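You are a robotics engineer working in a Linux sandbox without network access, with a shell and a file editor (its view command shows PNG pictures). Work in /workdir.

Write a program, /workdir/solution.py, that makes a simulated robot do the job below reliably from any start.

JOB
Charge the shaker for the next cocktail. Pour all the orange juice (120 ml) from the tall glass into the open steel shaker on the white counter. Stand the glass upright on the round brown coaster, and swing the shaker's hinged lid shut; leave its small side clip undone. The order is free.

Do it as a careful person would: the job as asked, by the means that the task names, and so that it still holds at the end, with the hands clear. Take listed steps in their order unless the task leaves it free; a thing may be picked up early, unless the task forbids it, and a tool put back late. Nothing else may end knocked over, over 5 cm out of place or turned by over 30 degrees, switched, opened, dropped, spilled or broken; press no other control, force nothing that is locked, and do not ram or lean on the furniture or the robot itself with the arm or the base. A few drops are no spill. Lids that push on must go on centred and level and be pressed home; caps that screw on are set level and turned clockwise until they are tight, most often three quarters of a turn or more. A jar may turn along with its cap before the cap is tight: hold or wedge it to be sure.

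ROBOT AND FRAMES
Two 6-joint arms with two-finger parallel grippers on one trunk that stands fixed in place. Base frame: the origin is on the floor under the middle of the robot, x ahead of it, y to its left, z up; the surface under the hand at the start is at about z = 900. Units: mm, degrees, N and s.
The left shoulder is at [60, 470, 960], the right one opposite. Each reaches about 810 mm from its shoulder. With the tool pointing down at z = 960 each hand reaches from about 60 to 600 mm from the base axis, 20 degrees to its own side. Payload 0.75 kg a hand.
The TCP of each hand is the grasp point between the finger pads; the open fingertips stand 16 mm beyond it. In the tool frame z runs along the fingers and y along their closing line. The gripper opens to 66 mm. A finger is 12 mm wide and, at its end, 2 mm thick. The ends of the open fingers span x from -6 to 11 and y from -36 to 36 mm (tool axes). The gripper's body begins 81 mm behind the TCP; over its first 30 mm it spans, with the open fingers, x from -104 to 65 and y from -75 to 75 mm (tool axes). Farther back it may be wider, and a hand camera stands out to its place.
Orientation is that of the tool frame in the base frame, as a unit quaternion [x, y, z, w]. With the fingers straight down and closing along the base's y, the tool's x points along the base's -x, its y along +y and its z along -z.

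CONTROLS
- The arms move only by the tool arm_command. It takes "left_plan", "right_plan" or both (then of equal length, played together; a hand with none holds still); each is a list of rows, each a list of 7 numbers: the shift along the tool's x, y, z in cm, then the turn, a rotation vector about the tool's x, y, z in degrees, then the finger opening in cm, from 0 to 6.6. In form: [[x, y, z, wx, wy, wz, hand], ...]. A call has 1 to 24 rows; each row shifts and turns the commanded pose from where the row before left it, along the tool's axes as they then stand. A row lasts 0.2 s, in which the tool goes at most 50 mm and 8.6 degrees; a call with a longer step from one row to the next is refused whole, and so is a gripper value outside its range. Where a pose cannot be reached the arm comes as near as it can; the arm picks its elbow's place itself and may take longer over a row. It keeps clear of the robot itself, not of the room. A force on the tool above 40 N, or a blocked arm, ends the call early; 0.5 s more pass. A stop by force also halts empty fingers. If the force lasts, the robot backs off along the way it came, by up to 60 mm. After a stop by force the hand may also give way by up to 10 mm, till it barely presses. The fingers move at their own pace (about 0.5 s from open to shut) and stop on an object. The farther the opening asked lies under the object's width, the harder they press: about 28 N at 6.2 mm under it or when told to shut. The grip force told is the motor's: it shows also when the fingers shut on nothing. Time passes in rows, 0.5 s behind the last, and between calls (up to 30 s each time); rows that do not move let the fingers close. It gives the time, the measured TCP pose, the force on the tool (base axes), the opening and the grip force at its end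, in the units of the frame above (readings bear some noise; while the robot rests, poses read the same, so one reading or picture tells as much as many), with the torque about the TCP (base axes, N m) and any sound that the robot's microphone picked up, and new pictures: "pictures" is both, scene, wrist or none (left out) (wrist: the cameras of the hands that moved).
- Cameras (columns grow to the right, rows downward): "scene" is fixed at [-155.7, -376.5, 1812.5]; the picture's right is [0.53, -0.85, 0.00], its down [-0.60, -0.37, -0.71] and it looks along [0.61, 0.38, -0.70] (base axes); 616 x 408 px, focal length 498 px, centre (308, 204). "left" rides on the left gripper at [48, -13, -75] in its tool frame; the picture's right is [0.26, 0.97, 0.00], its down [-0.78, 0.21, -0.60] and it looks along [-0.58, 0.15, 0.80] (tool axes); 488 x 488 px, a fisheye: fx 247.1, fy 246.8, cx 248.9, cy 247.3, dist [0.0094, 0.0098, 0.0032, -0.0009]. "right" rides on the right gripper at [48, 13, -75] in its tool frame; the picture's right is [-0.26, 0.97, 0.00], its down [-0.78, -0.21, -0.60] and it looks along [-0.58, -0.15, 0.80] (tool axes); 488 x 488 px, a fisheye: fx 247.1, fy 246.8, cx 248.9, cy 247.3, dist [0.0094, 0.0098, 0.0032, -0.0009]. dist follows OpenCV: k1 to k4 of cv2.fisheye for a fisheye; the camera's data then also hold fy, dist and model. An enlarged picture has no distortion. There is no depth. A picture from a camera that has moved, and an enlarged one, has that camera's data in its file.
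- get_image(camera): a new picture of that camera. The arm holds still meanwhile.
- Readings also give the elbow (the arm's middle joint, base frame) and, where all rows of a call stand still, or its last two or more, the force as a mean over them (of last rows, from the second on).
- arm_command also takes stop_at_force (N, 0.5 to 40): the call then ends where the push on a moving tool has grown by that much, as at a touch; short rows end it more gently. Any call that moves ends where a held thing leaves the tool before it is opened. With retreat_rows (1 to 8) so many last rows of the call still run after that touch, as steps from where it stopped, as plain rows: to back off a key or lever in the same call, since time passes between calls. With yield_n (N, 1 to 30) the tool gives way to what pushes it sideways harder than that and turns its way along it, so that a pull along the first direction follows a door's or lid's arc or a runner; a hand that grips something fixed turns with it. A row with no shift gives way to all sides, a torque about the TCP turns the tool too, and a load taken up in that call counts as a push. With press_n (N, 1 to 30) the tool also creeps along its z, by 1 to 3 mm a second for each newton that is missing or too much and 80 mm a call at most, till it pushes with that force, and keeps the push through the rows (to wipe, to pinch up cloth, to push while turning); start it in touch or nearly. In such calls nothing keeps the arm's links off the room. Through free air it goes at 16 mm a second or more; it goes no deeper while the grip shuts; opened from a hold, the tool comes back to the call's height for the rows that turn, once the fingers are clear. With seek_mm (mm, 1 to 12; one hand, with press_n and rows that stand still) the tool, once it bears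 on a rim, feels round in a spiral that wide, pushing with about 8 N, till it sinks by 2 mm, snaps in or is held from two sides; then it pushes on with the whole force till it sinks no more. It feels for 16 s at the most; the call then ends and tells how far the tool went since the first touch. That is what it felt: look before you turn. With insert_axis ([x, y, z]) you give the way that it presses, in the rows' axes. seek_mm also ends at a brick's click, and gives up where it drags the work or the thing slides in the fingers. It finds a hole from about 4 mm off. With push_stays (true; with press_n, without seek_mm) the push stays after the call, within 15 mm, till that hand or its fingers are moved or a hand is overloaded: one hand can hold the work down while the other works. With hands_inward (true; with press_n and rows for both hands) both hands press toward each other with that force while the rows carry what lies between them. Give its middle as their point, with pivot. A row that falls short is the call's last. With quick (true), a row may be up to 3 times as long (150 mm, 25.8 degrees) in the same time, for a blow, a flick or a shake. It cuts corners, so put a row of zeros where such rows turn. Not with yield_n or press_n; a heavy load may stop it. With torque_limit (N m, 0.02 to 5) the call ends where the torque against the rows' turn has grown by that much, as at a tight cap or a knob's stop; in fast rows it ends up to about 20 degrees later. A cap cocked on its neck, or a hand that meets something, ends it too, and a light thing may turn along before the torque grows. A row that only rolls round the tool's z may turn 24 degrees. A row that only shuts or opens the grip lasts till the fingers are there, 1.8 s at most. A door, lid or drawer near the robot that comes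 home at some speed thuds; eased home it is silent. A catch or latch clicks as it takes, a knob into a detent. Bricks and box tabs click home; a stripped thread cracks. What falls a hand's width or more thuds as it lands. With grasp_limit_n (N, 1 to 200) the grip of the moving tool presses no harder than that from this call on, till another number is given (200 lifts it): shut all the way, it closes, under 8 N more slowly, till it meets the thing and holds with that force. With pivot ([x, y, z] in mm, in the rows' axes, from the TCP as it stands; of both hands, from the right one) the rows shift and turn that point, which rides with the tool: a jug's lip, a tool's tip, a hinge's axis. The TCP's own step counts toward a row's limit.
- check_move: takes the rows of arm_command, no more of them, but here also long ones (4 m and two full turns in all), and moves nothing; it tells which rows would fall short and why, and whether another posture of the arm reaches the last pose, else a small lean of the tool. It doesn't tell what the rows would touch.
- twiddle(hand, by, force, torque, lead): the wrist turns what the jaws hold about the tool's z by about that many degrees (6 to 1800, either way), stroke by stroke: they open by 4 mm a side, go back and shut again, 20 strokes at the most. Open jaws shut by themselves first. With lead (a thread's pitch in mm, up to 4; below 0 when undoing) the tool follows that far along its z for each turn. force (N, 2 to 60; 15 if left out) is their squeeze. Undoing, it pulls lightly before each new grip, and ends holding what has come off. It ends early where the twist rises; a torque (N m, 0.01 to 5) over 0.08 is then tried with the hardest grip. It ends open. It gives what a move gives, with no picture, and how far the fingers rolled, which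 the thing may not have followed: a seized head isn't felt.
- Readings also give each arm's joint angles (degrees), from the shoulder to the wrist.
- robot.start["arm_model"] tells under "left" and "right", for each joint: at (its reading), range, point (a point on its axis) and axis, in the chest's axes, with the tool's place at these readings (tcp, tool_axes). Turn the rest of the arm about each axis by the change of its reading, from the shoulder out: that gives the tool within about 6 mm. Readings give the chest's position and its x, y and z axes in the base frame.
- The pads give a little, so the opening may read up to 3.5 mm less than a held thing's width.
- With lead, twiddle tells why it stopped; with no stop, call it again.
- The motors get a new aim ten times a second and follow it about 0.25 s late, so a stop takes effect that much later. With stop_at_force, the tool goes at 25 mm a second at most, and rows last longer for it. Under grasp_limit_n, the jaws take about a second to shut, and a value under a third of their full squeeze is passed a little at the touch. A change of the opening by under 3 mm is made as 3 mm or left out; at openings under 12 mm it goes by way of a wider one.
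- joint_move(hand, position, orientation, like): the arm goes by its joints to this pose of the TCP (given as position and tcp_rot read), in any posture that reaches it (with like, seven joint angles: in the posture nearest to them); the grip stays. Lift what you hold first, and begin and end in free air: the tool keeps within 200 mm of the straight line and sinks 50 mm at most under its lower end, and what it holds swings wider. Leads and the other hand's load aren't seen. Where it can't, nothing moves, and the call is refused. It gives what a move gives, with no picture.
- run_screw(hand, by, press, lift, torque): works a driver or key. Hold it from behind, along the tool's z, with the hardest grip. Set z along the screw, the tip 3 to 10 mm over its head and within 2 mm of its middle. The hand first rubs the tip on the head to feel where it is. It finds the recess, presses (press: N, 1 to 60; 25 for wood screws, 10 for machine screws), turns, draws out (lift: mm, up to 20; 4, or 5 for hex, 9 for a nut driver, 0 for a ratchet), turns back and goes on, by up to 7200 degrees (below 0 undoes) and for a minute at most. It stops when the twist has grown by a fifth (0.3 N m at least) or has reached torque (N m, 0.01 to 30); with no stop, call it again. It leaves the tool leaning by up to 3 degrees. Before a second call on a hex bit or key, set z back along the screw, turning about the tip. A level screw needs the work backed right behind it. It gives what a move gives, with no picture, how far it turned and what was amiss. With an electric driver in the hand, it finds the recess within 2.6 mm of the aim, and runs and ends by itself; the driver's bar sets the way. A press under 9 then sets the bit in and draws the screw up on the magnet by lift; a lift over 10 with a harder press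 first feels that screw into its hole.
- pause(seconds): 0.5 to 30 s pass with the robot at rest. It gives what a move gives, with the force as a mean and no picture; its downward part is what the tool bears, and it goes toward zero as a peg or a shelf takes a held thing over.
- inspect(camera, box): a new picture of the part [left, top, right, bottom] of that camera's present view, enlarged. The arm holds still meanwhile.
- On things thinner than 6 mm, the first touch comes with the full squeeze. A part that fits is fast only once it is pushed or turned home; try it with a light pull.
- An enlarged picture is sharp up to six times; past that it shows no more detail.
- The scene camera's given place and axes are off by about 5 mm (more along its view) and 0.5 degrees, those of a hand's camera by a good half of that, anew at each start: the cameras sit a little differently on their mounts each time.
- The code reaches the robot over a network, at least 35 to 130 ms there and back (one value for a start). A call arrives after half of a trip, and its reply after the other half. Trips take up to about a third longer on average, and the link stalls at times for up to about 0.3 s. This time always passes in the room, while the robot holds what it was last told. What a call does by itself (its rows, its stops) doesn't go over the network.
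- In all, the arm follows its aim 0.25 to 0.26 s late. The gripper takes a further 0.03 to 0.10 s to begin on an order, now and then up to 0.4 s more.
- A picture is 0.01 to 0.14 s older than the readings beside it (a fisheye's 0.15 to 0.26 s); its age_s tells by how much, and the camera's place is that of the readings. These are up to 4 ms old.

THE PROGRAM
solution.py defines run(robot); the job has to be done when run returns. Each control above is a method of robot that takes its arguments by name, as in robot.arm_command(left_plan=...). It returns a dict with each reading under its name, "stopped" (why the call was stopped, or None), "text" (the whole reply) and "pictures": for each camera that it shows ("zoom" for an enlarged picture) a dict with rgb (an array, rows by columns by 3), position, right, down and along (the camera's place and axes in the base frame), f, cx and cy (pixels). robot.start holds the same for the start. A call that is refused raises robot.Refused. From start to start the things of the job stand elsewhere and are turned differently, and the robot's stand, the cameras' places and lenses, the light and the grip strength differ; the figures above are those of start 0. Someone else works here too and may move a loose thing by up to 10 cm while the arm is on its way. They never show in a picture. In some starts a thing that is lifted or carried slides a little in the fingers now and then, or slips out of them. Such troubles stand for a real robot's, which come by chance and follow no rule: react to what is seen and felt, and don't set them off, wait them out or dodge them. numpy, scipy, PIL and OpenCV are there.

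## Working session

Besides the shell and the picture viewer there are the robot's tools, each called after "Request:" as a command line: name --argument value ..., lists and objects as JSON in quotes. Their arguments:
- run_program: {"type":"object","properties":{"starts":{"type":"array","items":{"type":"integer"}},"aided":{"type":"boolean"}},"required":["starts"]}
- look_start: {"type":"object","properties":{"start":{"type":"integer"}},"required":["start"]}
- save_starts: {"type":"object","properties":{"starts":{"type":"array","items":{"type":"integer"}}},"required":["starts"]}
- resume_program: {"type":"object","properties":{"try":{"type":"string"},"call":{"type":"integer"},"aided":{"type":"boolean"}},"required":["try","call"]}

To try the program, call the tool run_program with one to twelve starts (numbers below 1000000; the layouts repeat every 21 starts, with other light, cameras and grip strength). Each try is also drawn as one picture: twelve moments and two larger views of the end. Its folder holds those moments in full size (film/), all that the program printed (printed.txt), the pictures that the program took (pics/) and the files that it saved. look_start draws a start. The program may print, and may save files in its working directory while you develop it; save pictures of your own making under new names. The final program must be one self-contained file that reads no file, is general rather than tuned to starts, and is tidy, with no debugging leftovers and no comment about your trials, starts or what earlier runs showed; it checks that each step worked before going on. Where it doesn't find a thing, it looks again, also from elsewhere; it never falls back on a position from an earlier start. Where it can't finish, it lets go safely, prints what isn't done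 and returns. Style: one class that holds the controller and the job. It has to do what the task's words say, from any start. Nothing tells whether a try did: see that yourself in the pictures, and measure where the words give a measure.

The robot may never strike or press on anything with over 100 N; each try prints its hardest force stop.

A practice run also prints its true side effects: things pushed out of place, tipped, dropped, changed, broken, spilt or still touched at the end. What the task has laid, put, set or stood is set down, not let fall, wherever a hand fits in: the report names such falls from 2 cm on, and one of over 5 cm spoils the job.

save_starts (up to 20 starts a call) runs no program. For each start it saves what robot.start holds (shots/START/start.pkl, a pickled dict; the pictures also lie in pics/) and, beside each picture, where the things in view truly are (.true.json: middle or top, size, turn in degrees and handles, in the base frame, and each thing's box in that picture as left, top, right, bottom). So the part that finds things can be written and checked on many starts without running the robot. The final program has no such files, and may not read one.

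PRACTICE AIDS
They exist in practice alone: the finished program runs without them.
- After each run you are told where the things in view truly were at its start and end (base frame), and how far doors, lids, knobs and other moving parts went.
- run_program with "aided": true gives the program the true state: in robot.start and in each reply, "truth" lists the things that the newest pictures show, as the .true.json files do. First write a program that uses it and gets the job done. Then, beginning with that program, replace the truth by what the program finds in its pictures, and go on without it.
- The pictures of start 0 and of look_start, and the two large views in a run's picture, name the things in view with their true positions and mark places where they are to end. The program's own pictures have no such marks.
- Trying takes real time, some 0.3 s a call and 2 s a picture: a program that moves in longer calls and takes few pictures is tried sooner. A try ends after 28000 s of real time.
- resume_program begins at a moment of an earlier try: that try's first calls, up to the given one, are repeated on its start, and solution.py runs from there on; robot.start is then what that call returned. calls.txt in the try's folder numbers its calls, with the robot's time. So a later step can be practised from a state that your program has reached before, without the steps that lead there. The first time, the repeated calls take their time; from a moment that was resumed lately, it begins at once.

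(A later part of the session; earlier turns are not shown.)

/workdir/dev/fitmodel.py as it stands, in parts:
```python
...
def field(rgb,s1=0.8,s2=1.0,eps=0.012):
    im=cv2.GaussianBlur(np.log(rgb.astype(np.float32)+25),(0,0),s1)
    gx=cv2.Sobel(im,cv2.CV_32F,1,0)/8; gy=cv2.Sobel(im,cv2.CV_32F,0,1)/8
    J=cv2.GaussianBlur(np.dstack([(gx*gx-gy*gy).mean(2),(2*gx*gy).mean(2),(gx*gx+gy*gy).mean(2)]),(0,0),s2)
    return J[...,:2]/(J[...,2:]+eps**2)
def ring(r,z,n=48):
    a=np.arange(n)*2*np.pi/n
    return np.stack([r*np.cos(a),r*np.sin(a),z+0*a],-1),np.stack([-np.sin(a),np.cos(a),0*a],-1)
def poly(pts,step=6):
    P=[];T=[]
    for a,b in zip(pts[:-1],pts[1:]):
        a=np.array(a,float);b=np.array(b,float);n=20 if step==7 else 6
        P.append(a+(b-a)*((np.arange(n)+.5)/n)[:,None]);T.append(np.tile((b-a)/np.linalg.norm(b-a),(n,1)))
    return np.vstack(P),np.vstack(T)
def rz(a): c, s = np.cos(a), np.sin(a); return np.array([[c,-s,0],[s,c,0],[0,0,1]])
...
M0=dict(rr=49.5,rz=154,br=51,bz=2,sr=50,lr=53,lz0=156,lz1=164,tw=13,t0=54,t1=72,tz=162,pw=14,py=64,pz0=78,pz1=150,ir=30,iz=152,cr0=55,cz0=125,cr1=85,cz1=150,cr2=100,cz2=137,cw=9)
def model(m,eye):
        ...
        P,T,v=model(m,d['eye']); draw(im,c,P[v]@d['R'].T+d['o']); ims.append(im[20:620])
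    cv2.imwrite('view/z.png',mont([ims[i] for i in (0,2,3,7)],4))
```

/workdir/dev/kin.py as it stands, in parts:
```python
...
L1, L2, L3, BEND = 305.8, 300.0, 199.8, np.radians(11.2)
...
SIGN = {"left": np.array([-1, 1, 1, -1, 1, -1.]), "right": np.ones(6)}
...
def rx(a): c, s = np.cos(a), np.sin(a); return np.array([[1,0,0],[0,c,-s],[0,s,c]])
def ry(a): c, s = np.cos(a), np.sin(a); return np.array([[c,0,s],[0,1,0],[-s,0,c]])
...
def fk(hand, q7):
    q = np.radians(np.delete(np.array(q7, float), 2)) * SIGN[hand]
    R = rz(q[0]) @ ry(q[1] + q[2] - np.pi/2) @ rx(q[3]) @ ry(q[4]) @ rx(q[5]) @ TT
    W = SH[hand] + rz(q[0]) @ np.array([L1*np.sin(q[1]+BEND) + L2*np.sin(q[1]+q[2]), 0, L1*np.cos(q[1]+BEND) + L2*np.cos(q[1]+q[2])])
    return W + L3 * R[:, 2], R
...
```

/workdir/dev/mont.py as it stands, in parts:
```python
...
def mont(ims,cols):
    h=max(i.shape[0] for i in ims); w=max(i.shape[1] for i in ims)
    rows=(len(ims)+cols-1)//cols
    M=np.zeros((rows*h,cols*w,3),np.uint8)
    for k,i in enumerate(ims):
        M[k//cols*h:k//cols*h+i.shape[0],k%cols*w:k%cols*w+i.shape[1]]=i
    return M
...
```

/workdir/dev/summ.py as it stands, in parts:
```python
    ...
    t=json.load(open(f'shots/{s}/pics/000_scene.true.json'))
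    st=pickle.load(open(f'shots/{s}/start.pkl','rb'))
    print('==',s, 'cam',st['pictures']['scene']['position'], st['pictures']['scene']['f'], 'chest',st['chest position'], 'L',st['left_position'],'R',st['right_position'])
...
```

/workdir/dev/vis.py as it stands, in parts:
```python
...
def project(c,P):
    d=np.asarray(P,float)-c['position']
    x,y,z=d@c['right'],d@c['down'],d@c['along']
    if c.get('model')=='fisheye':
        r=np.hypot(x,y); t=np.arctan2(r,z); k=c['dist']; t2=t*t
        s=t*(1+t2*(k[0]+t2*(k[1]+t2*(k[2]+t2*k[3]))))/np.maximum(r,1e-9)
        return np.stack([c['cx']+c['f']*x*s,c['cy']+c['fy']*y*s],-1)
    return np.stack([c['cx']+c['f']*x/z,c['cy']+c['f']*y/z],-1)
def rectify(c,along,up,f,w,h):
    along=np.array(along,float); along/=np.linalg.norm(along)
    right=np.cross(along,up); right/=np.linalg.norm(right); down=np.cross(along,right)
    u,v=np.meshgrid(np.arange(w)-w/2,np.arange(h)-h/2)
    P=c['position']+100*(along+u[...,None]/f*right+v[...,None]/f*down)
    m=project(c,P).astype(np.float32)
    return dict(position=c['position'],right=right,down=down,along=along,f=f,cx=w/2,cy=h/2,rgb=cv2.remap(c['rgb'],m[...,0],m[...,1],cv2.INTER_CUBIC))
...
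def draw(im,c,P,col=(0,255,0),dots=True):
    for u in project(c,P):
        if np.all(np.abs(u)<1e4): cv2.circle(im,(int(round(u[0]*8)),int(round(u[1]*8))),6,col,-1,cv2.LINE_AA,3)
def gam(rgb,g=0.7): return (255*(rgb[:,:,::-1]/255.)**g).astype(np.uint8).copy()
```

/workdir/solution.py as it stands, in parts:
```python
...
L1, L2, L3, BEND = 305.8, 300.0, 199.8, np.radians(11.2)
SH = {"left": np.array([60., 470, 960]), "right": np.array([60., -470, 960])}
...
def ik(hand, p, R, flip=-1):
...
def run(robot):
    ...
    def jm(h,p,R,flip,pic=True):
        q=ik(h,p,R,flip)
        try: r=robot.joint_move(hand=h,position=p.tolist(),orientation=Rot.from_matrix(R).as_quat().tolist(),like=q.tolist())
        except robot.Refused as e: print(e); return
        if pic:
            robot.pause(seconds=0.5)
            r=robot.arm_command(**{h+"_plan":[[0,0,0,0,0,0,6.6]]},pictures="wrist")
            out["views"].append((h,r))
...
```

Request:
run_program --starts '[0,21,13]' --aided true

```text
start 0: the program crashed; ended at 75 s after 45 calls; force stops 1, the hardest at 40 N; side effects: none; picture: runs/007_start0/film.png
truly, at the start (base frame, mm): tall glass middle [460.0, -163.0, 975.0], turned -169.0 degrees; left steel shaker middle [501.0, 2.0, 982.0], turned 12.0 degrees; coaster middle [452.0, -294.0, 903.0], turned -42.0 degrees; left steel shaker lid middle [489.0, 58.0, 1115.0], turned to 95.0 degrees (shut 0.0, open 105.0); spirit measure middle [450.0, 168.0, 944.0], turned -90.0 degrees
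truly, at the end (base frame, mm): tall glass middle [460.0, -163.0, 975.0], turned -169.0 degrees; left steel shaker middle [501.0, 2.0, 982.0], turned 12.0 degrees; coaster middle [452.0, -294.0, 903.0], turned -42.0 degrees; left steel shaker lid middle [489.0, 58.0, 1115.0], turned to 95.0 degrees (shut 0.0, open 105.0); left steel shaker clip middle [560.0, -51.0, 1039.0], turned to 50.0 degrees (shut 0.0, open 50.0); spirit measure middle [450.0, 168.0, 944.0], turned -90.0 degrees
truly, parts that move: left steel shaker lid turns from 0 (shut) to 105 (open) degrees: 95 at the start, 95 to 95 on the way, 95 at the end; left steel shaker clip turns from 0 (shut) to 50 (open) degrees: 50 at the start, 50 to 50 on the way, 50 at the end
Traceback (most recent call last):
  File "solution.py", line 58, in run
    jm(h,pol(azs+da,rs+dr,1260+dz),frame(azs+da,pit,roll),1)
    ~~^^^^^^^^^^^^^^^^^^^^^^^^^^^^^^^^^^^^^^^^^^^^^^^^^^^^^^
  File "solution.py", line 37, in jm
    try: r=robot.joint_move(hand=h,position=p.tolist(),orientation=Rot.from_matrix(R).as_quat().tolist(),like=q.tolist())
                                                                                                              ^^^^^^^^
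AttributeError: 'NoneType' object has no attribute 'tolist'

start 21: the program crashed; ended at 75 s after 45 calls; force stops 0; side effects: none; picture: runs/007_start21/film.png
truly, at the start (base frame, mm): tall glass middle [460.0, -163.0, 975.0], turned -169.0 degrees; left steel shaker middle [501.0, 2.0, 982.0], turned 12.0 degrees; coaster middle [452.0, -294.0, 903.0], turned -42.0 degrees; left steel shaker lid middle [489.0, 58.0, 1115.0], turned to 95.0 degrees (shut 0.0, open 105.0); spirit measure middle [450.0, 168.0, 944.0], turned -90.0 degrees
truly, at the end (base frame, mm): tall glass middle [460.0, -163.0, 975.0], turned -169.0 degrees; left steel shaker middle [501.0, 2.0, 982.0], turned 12.0 degrees; coaster middle [452.0, -294.0, 903.0], turned -42.0 degrees; left steel shaker lid middle [489.0, 58.0, 1115.0], turned to 95.0 degrees (shut 0.0, open 105.0); left steel shaker clip middle [560.0, -51.0, 1039.0], turned to 50.0 degrees (shut 0.0, open 50.0); spirit measure middle [450.0, 168.0, 944.0], turned -90.0 degrees
truly, parts that move: left steel shaker lid turns from 0 (shut) to 105 (open) degrees: 95 at the start, 95 to 95 on the way, 95 at the end; left steel shaker clip turns from 0 (shut) to 50 (open) degrees: 50 at the start, 50 to 50 on the way, 50 at the end
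Traceback (most recent call last):
  File "solution.py", line 58, in run
    jm(h,pol(azs+da,rs+dr,1260+dz),frame(azs+da,pit,roll),1)
    ~~^^^^^^^^^^^^^^^^^^^^^^^^^^^^^^^^^^^^^^^^^^^^^^^^^^^^^^
  File "solution.py", line 37, in jm
    try: r=robot.joint_move(hand=h,position=p.tolist(),orientation=Rot.from_matrix(R).as_quat().tolist(),like=q.tolist())
                                                                                                              ^^^^^^^^
AttributeError: 'NoneType' object has no attribute 'tolist'

start 13: the program crashed; ended at 70 s after 45 calls; force stops 0; side effects: none; picture: runs/007_start13/film.png
truly, at the start (base frame, mm): tall glass middle [586.0, -156.0, 975.0], turned 72.0 degrees; left steel shaker middle [549.0, 34.0, 982.0], turned 60.0 degrees; coaster middle [409.0, -288.0, 903.0], turned -33.0 degrees; left steel shaker lid middle [500.0, 62.0, 1115.0], turned to 95.0 degrees (shut 0.0, open 105.0); spirit measure middle [450.0, 251.0, 944.0], turned -90.0 degrees
truly, at the end (base frame, mm): tall glass middle [586.0, -156.0, 975.0], turned 72.0 degrees; left steel shaker middle [549.0, 34.0, 982.0], turned 60.0 degrees; coaster middle [409.0, -288.0, 903.0], turned -33.0 degrees; left steel shaker lid middle [500.0, 62.0, 1115.0], turned to 95.0 degrees (shut 0.0, open 105.0); spirit measure middle [450.0, 251.0, 944.0], turned -90.0 degrees; left steel shaker clip middle [628.0, 42.0, 1039.0], turned to 50.0 degrees (shut 0.0, open 50.0)
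truly, parts that move: left steel shaker lid turns from 0 (shut) to 105 (open) degrees: 95 at the start, 95 to 95 on the way, 95 at the end; left steel shaker clip turns from 0 (shut) to 50 (open) degrees: 50 at the start, 50 to 50 on the way, 50 at the end
Traceback (most recent call last):
  File "solution.py", line 58, in run
    jm(h,pol(azs+da,rs+dr,1260+dz),frame(azs+da,pit,roll),1)
    ~~^^^^^^^^^^^^^^^^^^^^^^^^^^^^^^^^^^^^^^^^^^^^^^^^^^^^^^
  File "solution.py", line 37, in jm
    try: r=robot.joint_move(hand=h,position=p.tolist(),orientation=Rot.from_matrix(R).as_quat().tolist(),like=q.tolist())
                                                                                                              ^^^^^^^^
AttributeError: 'NoneType' object has no attribute 'tolist'
```

```bash
cd /workdir && sed -n 1,46p runs/007_start0/calls.txt | cut -c1-150 | awk 'NR<3 || NF>4' | head; python3 - <<'E'
s=open('solution.py').read()
s=s.replace("        try: r=robot.joint_move","""        while q is None or abs(q[5])>118 or np.linalg.norm(p-L3*R[:,2]-SH[h])>590:
            p=p-20*np.array([*((p-SH[h])[:2]/np.hypot(*(p-SH[h])[:2])),0]); R=R if q is None or abs(q[5])<118 else Rot.from_rotvec(-0.1*np.cross([0,0,1],(p-SH[h])/np.linalg.norm(p-SH[h]))).as_matrix()@R
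            q=ik(h,p,R,flip)
        try: r=robot.joint_move""")
s=s.replace("        if pic:","        if r['stopped']: print(r['time'],r['stopped'],q.round(),r[h+'_joint angles'],r[h+'_contact_force'])\n        if pic:").replace("            robot.pause(seconds=0.5)\n","")
open('solution.py','w').write(s)
E
```

```text
1 3.0 s joint_move
2 4.6 s joint_move
```

Request:
run_program --starts '[0,21,13]' --aided true

```text
start 0: the program ran to its end; ended at 103 s after 62 calls; force stops 0; side effects: none; picture: runs/008_start0/film.png
truly, at the start (base frame, mm): tall glass middle [460.0, -163.0, 975.0], turned -169.0 degrees; left steel shaker middle [501.0, 2.0, 982.0], turned 12.0 degrees; coaster middle [452.0, -294.0, 903.0], turned -42.0 degrees; left steel shaker lid middle [489.0, 58.0, 1115.0], turned to 95.0 degrees (shut 0.0, open 105.0); spirit measure middle [450.0, 168.0, 944.0], turned -90.0 degrees
truly, at the end (base frame, mm): tall glass middle [460.0, -163.0, 975.0], turned -169.0 degrees; left steel shaker middle [501.0, 2.0, 982.0], turned 12.0 degrees; coaster middle [452.0, -294.0, 903.0], turned -42.0 degrees; left steel shaker lid middle [489.0, 58.0, 1115.0], turned to 95.0 degrees (shut 0.0, open 105.0); spirit measure middle [450.0, 168.0, 944.0], turned -90.0 degrees; left steel shaker clip middle [560.0, -51.0, 1039.0], turned to 50.0 degrees (shut 0.0, open 50.0)
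truly, parts that move: left steel shaker lid turns from 0 (shut) to 105 (open) degrees: 95 at the start, 95 to 95 on the way, 95 at the end; left steel shaker clip turns from 0 (shut) to 50 (open) degrees: 50 at the start, 50 to 50 on the way, 50 at the end
38.9 stopped (right hand): the arm was blocked; the commanded pose is now the measured one [ 42. -15.   0. 111. 180.  -4. -55.] [42.2, -14.8, 0.0, 111.3, 162.8, -4.7, -52.6] [-10.4, 12.5, -3.2]
41.4 stopped (right hand): the arm was blocked; the commanded pose is now the measured one [ 42. -15.   0. 111. 180.  -4. -90.] [42.3, -14.8, 0.0, 111.2, 160.4, -4.6, -82.1] [-7.3, 8.2, -3.1]

start 21: the program ran to its end; ended at 102 s after 62 calls; force stops 0; side effects: none; picture: runs/008_start21/film.png
truly, at the start (base frame, mm): tall glass middle [460.0, -163.0, 975.0], turned -169.0 degrees; left steel shaker middle [501.0, 2.0, 982.0], turned 12.0 degrees; coaster middle [452.0, -294.0, 903.0], turned -42.0 degrees; left steel shaker lid middle [489.0, 58.0, 1115.0], turned to 95.0 degrees (shut 0.0, open 105.0); spirit measure middle [450.0, 168.0, 944.0], turned -90.0 degrees
truly, at the end (base frame, mm): tall glass middle [460.0, -163.0, 975.0], turned -169.0 degrees; left steel shaker middle [501.0, 2.0, 982.0], turned 12.0 degrees; coaster middle [452.0, -294.0, 903.0], turned -42.0 degrees; left steel shaker lid middle [489.0, 58.0, 1115.0], turned to 95.0 degrees (shut 0.0, open 105.0); spirit measure middle [450.0, 168.0, 944.0], turned -90.0 degrees; left steel shaker clip middle [560.0, -51.0, 1039.0], turned to 50.0 degrees (shut 0.0, open 50.0)
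truly, parts that move: left steel shaker lid turns from 0 (shut) to 105 (open) degrees: 95 at the start, 95 to 95 on the way, 95 at the end; left steel shaker clip turns from 0 (shut) to 50 (open) degrees: 50 at the start, 50 to 50 on the way, 50 at the end
38.7 stopped (right hand): the arm was blocked; the commanded pose is now the measured one [ 42. -15.   0. 111. 180.  -4. -55.] [42.3, -14.8, 0.0, 111.3, 162.3, -4.1, -53.8] [-14.8, 15.6, -6.4]
41.0 stopped (right hand): the arm was blocked; the commanded pose is now the measured one [ 42. -15.   0. 111. 180.  -4. -90.] [42.3, -14.8, 0.0, 111.3, 160.3, -4.5, -83.8] [-9.3, 10.2, -3.7]

start 13: the program ran to its end; ended at 98 s after 62 calls; force stops 0; side effects: none; picture: runs/008_start13/film.png
truly, at the start (base frame, mm): tall glass middle [586.0, -156.0, 975.0], turned 72.0 degrees; left steel shaker middle [549.0, 34.0, 982.0], turned 60.0 degrees; coaster middle [409.0, -288.0, 903.0], turned -33.0 degrees; left steel shaker lid middle [500.0, 62.0, 1115.0], turned to 95.0 degrees (shut 0.0, open 105.0); spirit measure middle [450.0, 251.0, 944.0], turned -90.0 degrees
truly, at the end (base frame, mm): tall glass middle [586.0, -156.0, 975.0], turned 72.0 degrees; left steel shaker middle [549.0, 34.0, 982.0], turned 60.0 degrees; coaster middle [409.0, -288.0, 903.0], turned -33.0 degrees; left steel shaker lid middle [500.0, 62.0, 1115.0], turned to 95.0 degrees (shut 0.0, open 105.0); spirit measure middle [450.0, 251.0, 944.0], turned -90.0 degrees; left steel shaker clip middle [628.0, 42.0, 1039.0], turned to 50.0 degrees (shut 0.0, open 50.0)
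truly, parts that move: left steel shaker lid turns from 0 (shut) to 105 (open) degrees: 95 at the start, 95 to 95 on the way, 95 at the end; left steel shaker clip turns from 0 (shut) to 50 (open) degrees: 50 at the start, 50 to 50 on the way, 50 at the end
```

```bash
cd /workdir
cat > dev/ident.py <<'E'
import sys,pickle; sys.path.insert(0,'dev')
from vis import *; from mont import mont
import kin; from kin import fk,Rot
from fitmodel import field,ring,poly,model,M0,rz
from scipy.ndimage import map_coordinates
from scipy.optimize import least_squares
M=dict(M0); M.update(rr=49,rz=154,br=52,bz=2.5,sr=50,lr=52,lz0=155,lz1=161.5,tw=12,t1=68.5,tz=160,pw=13,py=63,pz0=70,ir=29.5,iz=148,cr1=87,cz1=151,cr2=99,cz2=139)
def sil(eye,r0,z0,r1,z1):
    a=np.arctan2(eye[1],eye[0]); b=np.arccos(r0/np.hypot(*eye[:2])); out=[]
    for s in (1,-1):
        c,n=np.cos(a+s*b),np.sin(a+s*b); out.append(poly([[r0*c,r0*n,z0],[r1*c,r1*n,z1]],5))
    return out
def near(pt,eye):
    k=pt[0][:,:2]@eye[:2]>0; return pt[0][k],pt[1][k]
def world(T,eye):
    P=[];D=[]
    sh=T['left steel shaker']; R=rz(np.radians(sh['yaw'])); o=np.array([*sh['centre'][:2],900])+R@[0,-5,0]
    p,t,v=model(M,R.T@(eye-o)); P.append(p[v]@R.T+o); D.append(t[v]@R.T)
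    def add(name,f):
        o=np.array([*T[name]['centre'][:2],900])
        for p,t in f(eye-o): P.append(p+o); D.append(t)
    add('tall glass',lambda e:[ring(30,150),near(ring(28.5,13),e)]+sil(e,28.5,14,28.5,55)+sil(e,31,60,31,145))
    add('coaster',lambda e:[(lambda a:(a[0]-[0,0,1]*(a[0][:,:2]@e[:2]>0)[:,None]*6,a[1]))(ring(50,6,64))])
    add('spirit measure',lambda e:[ring(20.5,88,24)]+sil(e,20,86,8,42))
    return np.vstack(P),np.vstack(D)
def cam_of(c,p,R,p0,R0):
    d=dict(c); A=R@R0.T
    d['position']=p+A@(c['position']-p0)
    for k in ('right','down','along'): d[k]=A@c[k]
    return d
def sc(c,F,P,T):
    u=project(c,P); t=project(c,P+T)-u; a=2*np.arctan2(t[:,1],t[:,0])
    return -(map_coordinates(F[...,0],u.T[::-1],order=1)*np.cos(a)+map_coordinates(F[...,1],u.T[::-1],order=1)*np.sin(a)).sum()
def cem(f,mu,sd,n=60,it=12,rng=np.random.default_rng(0)):
    C=np.diag(sd**2.); best=(f(mu),mu)
    for i in range(it):
        X=rng.multivariate_normal(mu,C,n); s=np.array([f(x) for x in X]); k=np.argsort(-s)[:n//6]
        if s[k[0]]>best[0]: best=(s[k[0]],X[k[0]])
        d=X[k]-mu; C=0.4*C+0.6*d.T@d/len(k); mu=X[k].mean(0)
    return mu if f(mu)>best[0] else best[1]
if __name__=='__main__':
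  res={}
  for s in sys.argv[1:]:
    d=pickle.load(open(f'runs/008_start{s}/data.pkl','rb')); T={t['name']:t for t in d['start']['truth']}
    for hand in ('right','left'):
        V=[]
        for h,r in d['views']:
            if h!=hand: continue
            c=r['pictures'][h]; q=np.array(r[h+'_joint angles']); F=field(c['rgb'],eps=0.03)
            P,D=world(T,c['position'])
            p0=np.array(r[h+'_position']);R0=Rot.from_quat(r[h+'_tcp_rot']).as_matrix()
            V.append(dict(c=c,q=q,P=P,D=D,F=[cv2.GaussianBlur(F,(0,0),b) for b in (6,2.5)]+[F],p0=p0,R0=R0,f0=fk(h,q)))
        def pose(v,dq):
            p,R=fk(hand,v['q']+np.insert(dq,2,0)); return v['p0']+p-v['f0'][0],R@v['f0'][1].T@v['R0']
        def f(dq,l): return sum(sc(cam_of(v['c'],*pose(v,dq),v['p0'],v['R0']),v['F'][l],v['P'][::2],v['D'][::2]) for v in V)
        dq=cem(lambda x:f(x,0),np.zeros(6),np.array([1.5,1.5,1.5,2.5,2.5,2.5]),120,10); dq=cem(lambda x:f(x,1),dq,np.ones(6)*.6,60,10)
        print(s,hand,'dq',dq.round(2))
        ims=[]
        for v in V:
            p,R=pose(v,dq); o=(np.array(T['left steel shaker']['centre'])+T['tall glass']['centre'])/2
            def ps(x): A=Rot.from_rotvec(x[3:],degrees=True).as_matrix(); return o+A@(p-o)+x[:3],A@R
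            g=lambda x,l: sc(cam_of(v['c'],*ps(x),v['p0'],v['R0']),v['F'][l],v['P'],v['D'])
            x=cem(lambda x:g(x,1),np.zeros(6),np.array([5,5,5,1,1,1.]),90,10); x=cem(lambda x:g(x,2),x,np.array([1,1,1,.4,.4,.4]),60,12)
            pt,Rt=ps(x); v['true']=(pt,Rt); v['s']=g(x,2)
            print('  q',np.delete(v['q'],2).round().astype(int),'true-read',(pt-v['p0']).round().astype(int),Rot.from_matrix(Rt@v['R0'].T).as_rotvec(degrees=True).round(1),'res',(pt-p).round().astype(int),x[3:].round(1),int(v['s']))
            im=gam(v['c']['rgb']); draw(im,cam_of(v['c'],pt,Rt,v['p0'],v['R0']),v['P']); ims.append(im)
        cv2.imwrite(f'view/id_{s}_{hand}.png',mont(ims[::3][:6],3))
        pickle.dump([{k:v[k] for k in ('q','p0','R0','true','s')} for v in V],open(f'dev/id_{s}_{hand}.pkl','wb'))
E
time python3 dev/ident.py 0
```

```text
0 right dq [-1.32  0.71 -0.57  2.13  1.91  0.15]
  q [ 38 -19 158   0 -44   0] true-read [ 12 -12  -9] [ 0.   2.1 -2.3] res [ 3 -3 -2] [ 0.  -0.5  0.6] 246
  q [ 46 -15 155   0 -44   0] true-read [ 15 -10 -10] [-0.1  1.8 -2.5] res [ 4 -2 -3] [ 0.2 -0.7  0.5] 233
  q [ 43 -14 154  29 -48 -18] true-read [ 10 -12 -10] [ 0.9  2.7 -1.9] res [ 3 -4 -1] [ 0.4 -0.1  0.4] 205
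  q [ 20 -15 155 -43 -51  26] true-read [ 17 -11  -6] [-0.4  1.5 -2.9] res [ 3  0 -1] [-0.3 -0.2  0.9] 243
  q [  59  -15  112 -175   -4  175] true-read [ 9 -2  4] [ 3.2  0.9 -2.5] res [-3  0 -2] [ 0.5 -0.1 -0.7] 171
  q [  59  -15  111 -176   -4 -138] true-read [10 -5  4] [ 3.1  0.5 -1.3] res [-2 -3 -1] [ 0.4 -0.4  0.5] 209
  q [  59  -15  111 -172   -4  -98] true-read [13 -1 11] [ 2.4  2.2 -2.1] res [0 1 5] [-0.3  1.3 -0.2] 201
  q [  59  -15  111 -174   -4  -61] true-read [ 9 -3  8] [ 2.6  1.2 -1.6] res [-3 -1  3] [-0.1  0.2  0.2] 303
  q [ 42 -15 111 160  -5 -53] true-read [12 -3  4] [ 3.1  0.9 -0.7] res [ 3  0 -1] [0.2 0.6 0.3] 253
  q [ 42 -15 111 160  -5 -82] true-read [10 -4  5] [ 2.8  0.4 -0.7] res [ 1 -1  0] [-0.1  0.1  0.3] 244
  q [  32  -15  111 -171   -4  171] true-read [ -9 -19  -4] [ 4.4 -1.9 -4.4] res [-19 -11  -9] [ 1.6 -1.5 -2.6] 84
  q [  32  -15  111 -175   -4  130] true-read [  8 -15  14] [ 2.1 -0.2 -1.6] res [-2 -7  8] [-0.7  0.2  0.2] 119
  q [  32  -15  111 -176   -5   86] true-read [ 9 -6  0] [ 4.6 -1.3 -2. ] res [ 0  1 -5] [ 1.7 -1.  -0.3] 136
  q [  32  -15  111 -176   -4   51] true-read [15 -7  7] [ 3.3  0.2 -1.1] res [5 0 1] [0.5 0.6 0.7] 223
  q [ 47   6  46   0 105   0] true-read [  0 -11  -4] [0.4 2.2 0.7] res [ 0 -7  0] [ 0.7 -0.5  0.8] 328
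  q [ 32 -10  62   0 117   0] true-read [ 5  1 -2] [ 0.5  3.6 -0.7] res [7 3 0] [ 0.1  1.  -0.6] 196
  q [ 57   4  45   0 117 -40] true-read [  3 -12  -4] [-0.   2.5  1.1] res [ 3 -9 -1] [ 0.8 -0.   1.2] 251
  q [ 32   4  47   0 117  40] true-read [-5 -9 -3] [0.8 1.8 0.6] res [-3 -6  0] [ 0.5 -0.8  0.7] 295
  q [ 47   9  40   0 112   0] true-read [  4 -13  -5] [0.6 2.8 1.4] res [  4 -10  -1] [1.  0.2 1.4] 327
  q [37 -5 71  0 86  0] true-read [ 4 -8 -4] [1.1 3.4 0.4] res [ 5 -5  0] [0.7 0.5 1. ] 231
0 left dq [ 0.17  0.28 -0.28 -0.68  1.02 -2.19]
  q [ 47   5  46   0 105   0] true-read [-3  6 -3] [ 1.1 -1.1 -2. ] res [-3  4 -2] [-0.6 -0.7 -0.3] 198
  q [ 62 -10  62   0 117   0] true-read [ 1  6 -5] [ 0.9 -1.  -2.4] res [ 1  4 -4] [-0.5 -0.7 -0.5] 244
  q [ 37   4  46   0 117  40] true-read [0 0 8] [ 1.9  1.2 -1.5] res [ 1 -2  9] [0.5 1.  0.4] 236
  q [ 62   3  48   0 116 -40] true-read [3 2 2] [ 1.   0.1 -1.4] res [3 0 3] [-0.4  0.4  0.5] 234
  q [ 47   8  41   0 112   0] true-read [-4  3 -1] [ 1.6 -0.8 -1.9] res [-3  1  1] [-0.  -0.6 -0.1] 181
  q [37 -5 72  0 86  0] true-read [-1  3 -1] [ 1.7  0.1 -1.8] res [-1  1  1] [-0.2  0.3  0.1] 181
  q [ 47 -19 116  -2   5   2] true-read [-5 -1 -5] [ 2.9 -0.6 -0.1] res [-4  0 -2] [0.2 0.7 0.7] 170
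  q [ 47 -20 117  -2   5 -87] true-read [ 0  2 -5] [ 2.6 -1.3 -0.7] res [ 0  3 -2] [-0.   0.1  0. ] 183
  q [  46  -20  117 -176   -5  -94] true-read [-1 -4  3] [ 1.4 -3.6 -0.5] res [-2 -2 -1] [ 0.2 -0.8  0.1] 232
real	0m14.050s
user	0m13.860s
sys	0m0.296s
```

View /workdir/view/id_0_right.png

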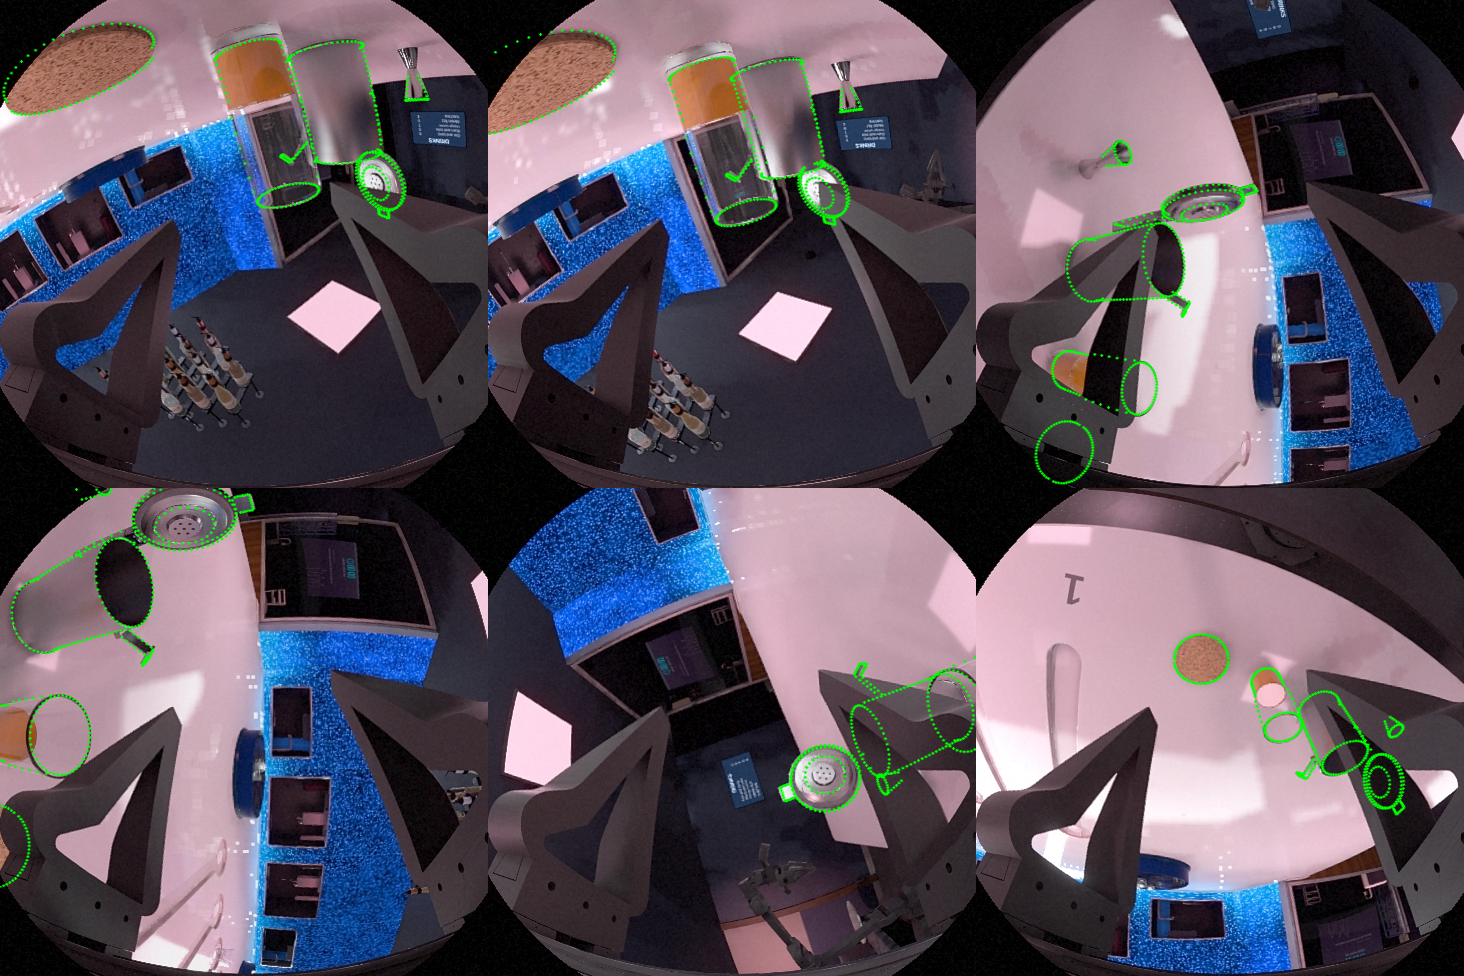

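```bash
cd /workdir && python3 dev/ident.py 21 13 | grep dq; cat > dev/ident2.py <<'E'
import sys,pickle; sys.path.insert(0,'dev')
import numpy as np
from kin import *
from scipy.optimize import least_squares
def grav(hand,q):
    a=np.radians(np.delete(q,2))*SIGN[hand]; p,R=fk(hand,q); z=R[:,2]
    rad=np.array([np.cos(a[0]),np.sin(a[0]),0]); A=rz(a[0])@ry(a[1]+a[2]-np.pi/2)
    t=np.cross(z,[0,0,-1]); w=t@A[:,1]; f=np.sin(a[1]+a[2]); u=np.sin(a[1]+BEND)
    return np.array([0,(1.6*u+1.0*f+.25*w),(f+.25*w),t@A[:,0],t@(A@rx(a[3]))[:,1],0])*SIGN[hand]
for s in (0,21,13):
  for hand in ('right','left'):
    V=[v for v in pickle.load(open(f'dev/id_{s}_{hand}.pkl','rb')) if v['s']>160]
    for name,use in (('off',(1,0,0)),('off+sag',(1,1,0)),('off+sag+base',(1,1,1))):
        def res(x,raw=False):
            o=[]
            for v in V:
                p0,R0=fk(hand,v['q']); p,R=fk(hand,v['q']+np.insert(x[:6]+use[1]*x[6:12]*grav(hand,v['q']),2,0))
                p=v['p0']+p-p0+use[2]*x[12:15]; R=R@R0.T@v['R0']
                c=np.array([470,-60,1000.]); A=v['true'][1]@R.T
                o.append(np.r_[(v['true'][0]+A@(c-p)-c)/2,Rot.from_matrix(A).as_rotvec(degrees=True)/.6])
            o=np.array(o)
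            return o if raw else np.r_[o.ravel(),x/np.r_[[3]*6,[2]*6,[10]*3]]
        x=least_squares(res,np.zeros(15),loss='soft_l1').x; r=res(x,True)
        print(s,hand,len(V),name,'med mm %.1f deg %.2f'%(2*np.median(np.linalg.norm(r[:,:3],axis=1)),.6*np.median(np.linalg.norm(r[:,3:],axis=1))),x[:6].round(1),x[7:11].round(1),x[12:].round(1))
E
python3 dev/ident2.py
```

```text
21 right dq [-1.16  0.58 -0.61  2.24  1.93  0.21]
21 left dq [ 0.07  0.66 -0.56 -1.06  0.98 -2.3 ]
13 right dq [ 0.21  0.07 -0.07 -0.02  0.55 -1.42]
13 left dq [-0.25  0.07  0.09  0.77 -0.02  2.14]
0 right 17 off med mm 2.7 deg 0.95 [-1.3  0.5 -0.5  2.2  1.9  0.2] [0. 0. 0. 0.] [0. 0. 0.]
0 right 17 off+sag med mm 2.3 deg 1.01 [-1.4  1.2 -0.6  2.2  1.9  0.3] [-0.6  0.1  1.1 -0.1] [0. 0. 0.]
0 right 17 off+sag+base med mm 1.9 deg 0.65 [-0.8  1.6 -1.1  2.2  1.9  0.3] [-0.6  0.1  1.2  0. ] [ 3.1 -6.3 -1.7]
0 left 9 off med mm 2.5 deg 0.75 [ 0.1 -0.  -0.1 -0.7  1.  -2.3] [0. 0. 0. 0.] [0. 0. 0.]
0 left 9 off+sag med mm 1.5 deg 0.72 [ 0.1  0.5 -1.4 -0.6  1.2 -2.2] [-0.3  0.9  0.1  0.3] [0. 0. 0.]
0 left 9 off+sag+base med mm 1.5 deg 0.72 [ 0.1 -0.2 -0.6 -0.7  1.3 -2.2] [-0.2  0.4  0.1  0.6] [ 1.4 -2.9 -2.9]
21 right 17 off med mm 2.6 deg 1.20 [-1.1  0.5 -0.5  2.3  1.9  0.3] [0. 0. 0. 0.] [0. 0. 0.]
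21 right 17 off+sag med mm 2.6 deg 1.06 [-1.1  1.1 -0.3  2.3  1.8  0.4] [-0.6 -0.   0.7 -0.4] [0. 0. 0.]
21 right 17 off+sag+base med mm 2.4 deg 0.96 [-0.6  0.6 -0.1  2.3  1.8  0.5] [-0.5 -0.3  0.8 -0.2] [ 4.5 -4.  -4.7]
21 left 9 off med mm 2.3 deg 0.96 [ 0.1  0.9 -0.7 -1.   0.9 -2.3] [0. 0. 0. 0.] [0. 0. 0.]
21 left 9 off+sag med mm 2.3 deg 0.89 [ 0.1  2.  -0.6 -1.   1.  -2.3] [-0.9 -0.2  0.1  0.1] [0. 0. 0.]
21 left 9 off+sag+base med mm 2.3 deg 0.76 [ 0.2  1.8 -0.4 -1.   1.  -2.2] [-0.9 -0.6  0.1  0.5] [ 2.2  0.9 -2.8]
13 right 14 off med mm 3.0 deg 1.03 [ 0.2  0.2 -0.2  0.1  0.5 -1.2] [0. 0. 0. 0.] [0. 0. 0.]
13 right 14 off+sag med mm 3.0 deg 0.91 [ 0.1  0.2  0.5  0.2  0.4 -1.2] [ 0.  -0.6  1.  -0.3] [0. 0. 0.]
13 right 14 off+sag+base med mm 3.0 deg 1.04 [-0.  -0.3  0.9  0.2  0.4 -1.2] [ 0.1 -0.7  0.8 -0.1] [-0.3  2.4 -2.4]
13 left 8 off med mm 2.0 deg 0.69 [-0.3  0.2 -0.   0.8  0.1  2.3] [0. 0. 0. 0.] [0. 0. 0.]
13 left 8 off+sag med mm 1.9 deg 0.85 [-0.3 -0.4  0.1  0.8  0.   2.3] [ 0.3  0.5  0.  -0.8] [0. 0. 0.]
13 left 8 off+sag+base med mm 1.8 deg 0.70 [-0.7 -0.4  0.4  0.7 -0.1  2.1] [ 0.4  0.6  0.  -1.5] [-3.2 -2.8  4.5]
```

```bash
cd /workdir
python3 - <<'E'
import sys,pickle; sys.path.insert(0,'dev')
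from vis import *; from mont import mont; from kin import *
ims=[]
for h in ('left','right'):
    acc=[];rel=[]
    for s in range(40):
        st=pickle.load(open(f'shots/{s}/start.pkl','rb')); c=st['pictures'][h]
        R=Rot.from_quat(st[h+'_tcp_rot']).as_matrix(); p=np.array(st[h+'_position'])
        rel.append(np.r_[R.T@(c['position']-p),R.T@c['right'],R.T@c['down'],R.T@c['along'],c['f'],c['fy'],c['cx'],c['cy']])
        acc.append(c['rgb'])
    rel=np.array(rel); print(h,rel.mean(0).round(3),rel.std(0).round(3))
    m=rel.mean(0)
    c=dict(c,position=m[:3],right=m[3:6],down=m[6:9],along=m[9:12],rgb=np.median(acc,0).astype(np.uint8))
    pickle.dump(c,open(f'dev/mean_{h}.pkl','wb'))
    v=rectify(c,[-0.72,0,0.69],[0,0,1],420,900,760)
    im=gam(v['rgb'],.5)
    for x in range(0,900,100): cv2.line(im,(x,0),(x,8),(0,255,0)); cv2.putText(im,str(x),(x+2,20),0,.4,(0,255,0))
    for y in range(0,760,100): cv2.line(im,(0,y),(8,y),(0,255,0)); cv2.putText(im,str(y),(10,y+4),0,.4,(0,255,0))
    draw(im,v,[[x,y,16] for x in(-6,0,6) for y in(-33,33)],(0,0,255))
    draw(im,v,[[0,y,z] for z in range(-60,17,10) for y in(-33,33)],(0,255,255))
    ims.append(im)
cv2.imwrite('view/z.png',mont(ims,2))
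E
```

```text
left [ 4.8099e+01 -1.2817e+01 -7.4576e+01  2.5600e-01  9.6700e-01  0.0000e+00
 -7.7600e-01  2.0500e-01 -5.9700e-01 -5.7700e-01  1.5300e-01  8.0300e-01
  2.4710e+02  2.4680e+02  2.4890e+02  2.4730e+02] [0.806 0.802 0.161 0.001 0.    0.001 0.001 0.001 0.001 0.001 0.001 0.001
 0.    0.    0.    0.   ]
right [ 4.8278e+01  1.2750e+01 -7.5040e+01 -2.5600e-01  9.6700e-01 -0.0000e+00
 -7.7500e-01 -2.0500e-01 -5.9700e-01 -5.7700e-01 -1.5300e-01  8.0200e-01
  2.4710e+02  2.4680e+02  2.4890e+02  2.4730e+02] [0.315 0.286 0.268 0.001 0.    0.001 0.001 0.001 0.001 0.001 0.001 0.001
 0.    0.    0.    0.   ]
```

View /workdir/view/z.png

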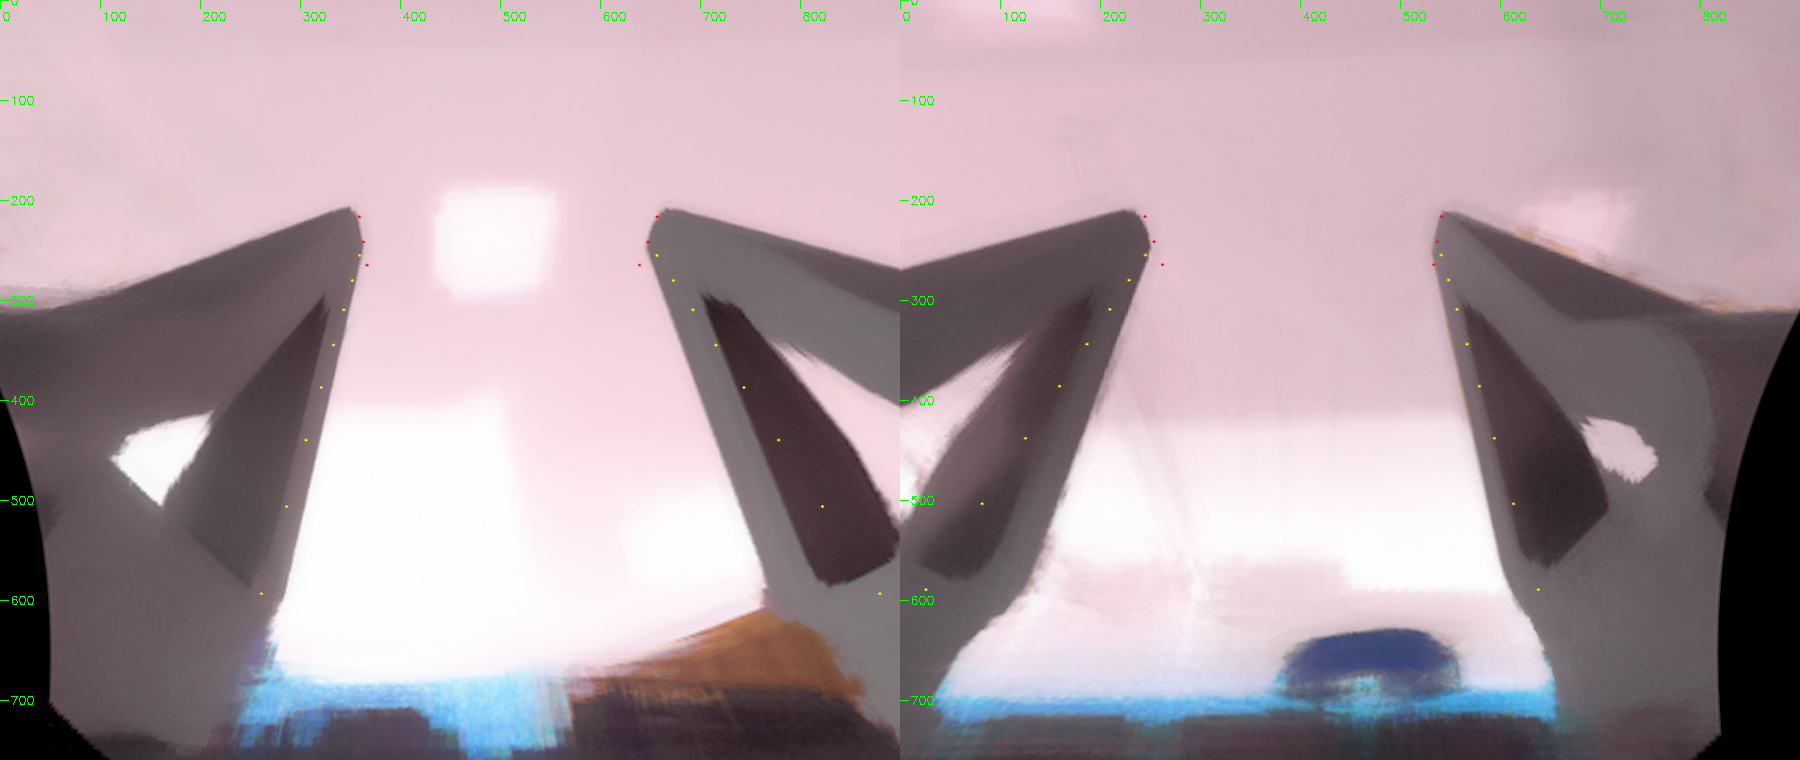

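```bash
cd /workdir && python3 - <<'E'
import sys,pickle; sys.path.insert(0,'dev')
from vis import *; from kin import *
from fitmodel import field,poly
from ident import sc,cem
# finger outline from the two median pictures
C=[pickle.load(open(f'dev/mean_{h}.pkl','rb')) for h in ('left','right')]
def fld(rgb):
    im=cv2.GaussianBlur(np.log(rgb.astype(np.float32)+25),(0,0),.8)
    gx=cv2.Sobel(im,cv2.CV_32F,1,0)/8; gy=cv2.Sobel(im,cv2.CV_32F,0,1)/8
    J=np.dstack([(gx*gx-gy*gy).mean(2),(2*gx*gy).mean(2),(gx*gx+gy*gy).mean(2)])
    return J[...,:2]/np.sqrt(J[...,2:]+1e-4)
F=[fld(c['rgb']) for c in C]
def f(x,b):
    t=0
    for c,G in zip(C,b):
        for s in (1,-1):
            for a,e in (([x[0],33,16],[x[1],33,16]),([x[1],33,16],[x[2],33,-40]),([x[0],x[3],16],[x[4],x[5],-20])):
                a=np.array(a)*[1,s,1];e=np.array(e)*[1,s,1];k=np.linspace(.05,.95,25)[:,None]
                t+=sc(c,G,a+(e-a)*k,np.tile((e-a)/np.linalg.norm(e-a),(25,1)))
    return t
x=np.array([10,-1.5,-14,35,12,55.])
x=cem(lambda x:f(x,[cv2.GaussianBlur(G,(0,0),4) for G in F]) if 0 else f(x,FB),x,np.array([2,2,4,1,5,6.]),150,15) if (FB:=[cv2.GaussianBlur(G,(0,0),3) for G in F]) else 0
x=cem(lambda x:f(x,F),x,np.array([.5,.5,1,.5,1,1.]),100,20); print(x.round(2),f(x,F)/300)
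# colours of juice, coaster, counter
for s in (0,2,9,14,17,19,25,33):
    st=pickle.load(open(f'shots/{s}/start.pkl','rb')); c=st['pictures']['scene']
    T={t['name']:t for t in json.load(open(f'shots/{s}/pics/000_scene.true.json'))['things']}
    im=cv2.blur(c['rgb'],(3,3)).astype(int); o=[]
    for P in (np.array(T['tall glass']['centre'])-[0,0,45],T['coaster']['centre'],[700,-100,900]):
        u=project(c,P).round().astype(int).clip(0,[615,407]); o.append(im[u[1],u[0]].tolist())
    print(s,o)
E
```

```text
[  5.96  -0.09 -12.1   43.24  14.85  53.26] 0.20485083857470834
0 [[67, 29, 4], [81, 43, 27], [102, 74, 76]]
2 [[116, 59, 43], [124, 67, 49], [143, 102, 108]]
9 [[81, 34, 3], [99, 53, 35], [129, 93, 95]]
14 [[63, 28, 14], [97, 55, 42], [118, 91, 100]]
17 [[120, 68, 38], [118, 64, 46], [144, 106, 116]]
19 [[144, 80, 56], [120, 73, 54], [163, 129, 141]]
25 [[185, 110, 58], [146, 85, 67], [178, 136, 154]]
33 [[99, 57, 54], [122, 74, 57], [143, 115, 127]]
```

```bash
cd /workdir && python3 - <<'E'
import sys,pickle; sys.path.insert(0,'dev')
from vis import *; from kin import *
from scipy.ndimage import map_coordinates
from scipy.optimize import least_squares
C=[pickle.load(open(f'dev/mean_{h}.pkl','rb')) for h in ('left','right')]
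V=[rectify(c,[-0.72,0,0.69],[0,0,1],420,900,760) for c in C]
print(V[0]['right'])
def ray(v,u): return v['along']+(u[0]-v['cx'])/v['f']*v['right']+(u[1]-v['cy'])/v['f']*v['down']
def snap(v,a,b):
    a=np.array(a,float);b=np.array(b,float);t=(b-a)/np.linalg.norm(b-a);n=np.array([-t[1],t[0]]);g=cv2.GaussianBlur(v['rgb'].mean(2),(0,0),1);o=[]
    for k in np.linspace(.1,.9,15):
        s=np.arange(-7,7,.1);P=a+(b-a)*k+s[:,None]*n;p=map_coordinates(g,P.T[::-1],order=3);d=np.abs(np.gradient(p));o.append(P[d.argmax()])
    return np.array(o)
obs={'inner':[(0,-1,(362,250),(300,520)),(0,1,(646,245),(740,520)),(1,-1,(250,247),(160,500)),(1,1,(533,245),(590,520))],
     'outer':[(0,-1,(350,207),(200,260)),(0,1,(667,208),(880,265)),(1,-1,(228,210),(20,263)),(1,1,(545,211),(700,268))],
     'tip':[(0,-1,(358,216),(362,245)),(0,1,(656,217),(647,242)),(1,-1,(240,217),(250,244)),(1,1,(540,216),(533,243))]}
sg=np.sign(V[0]['right'][1])
for k,L in obs.items():
    S=[(V[i],s*sg,snap(V[i],a,b)) for i,s,a,b in L]
    def res(x):
        o=[]
        for v,s,U in S:
            if k=='tip': a,b=project(v,[[10,x[0]*s,x[1]],[0,x[0]*s,x[1]]])
            else: a,b=project(v,[[x[0],x[1]*s,16],[x[2],x[3]*s,-25]])
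            t=(b-a)/np.linalg.norm(b-a); o+=list((U-a)@[-t[1],t[0]])
        return np.array(o)
    r=least_squares(res,[33,16] if k=='tip' else [0,33,-10,33] if k=='inner' else [10,35,15,60],loss='soft_l1')
    print(k,r.x.round(2),res(r.x).reshape(4,-1).mean(1).round(2),res(r.x).std().round(2))
E
```

```text
[ 0.  1. -0.]
inner [  4.52  29.8  -13.57  35.74] [3.25 2.37 2.86 3.99] 1.0
outer [ 8.36 34.57 17.7  48.17] [ 3.66 -0.02 -0.02  3.67] 1.95
tip [32.54 14.83] [1.95 2.08 2.29 2.23] 0.47
```

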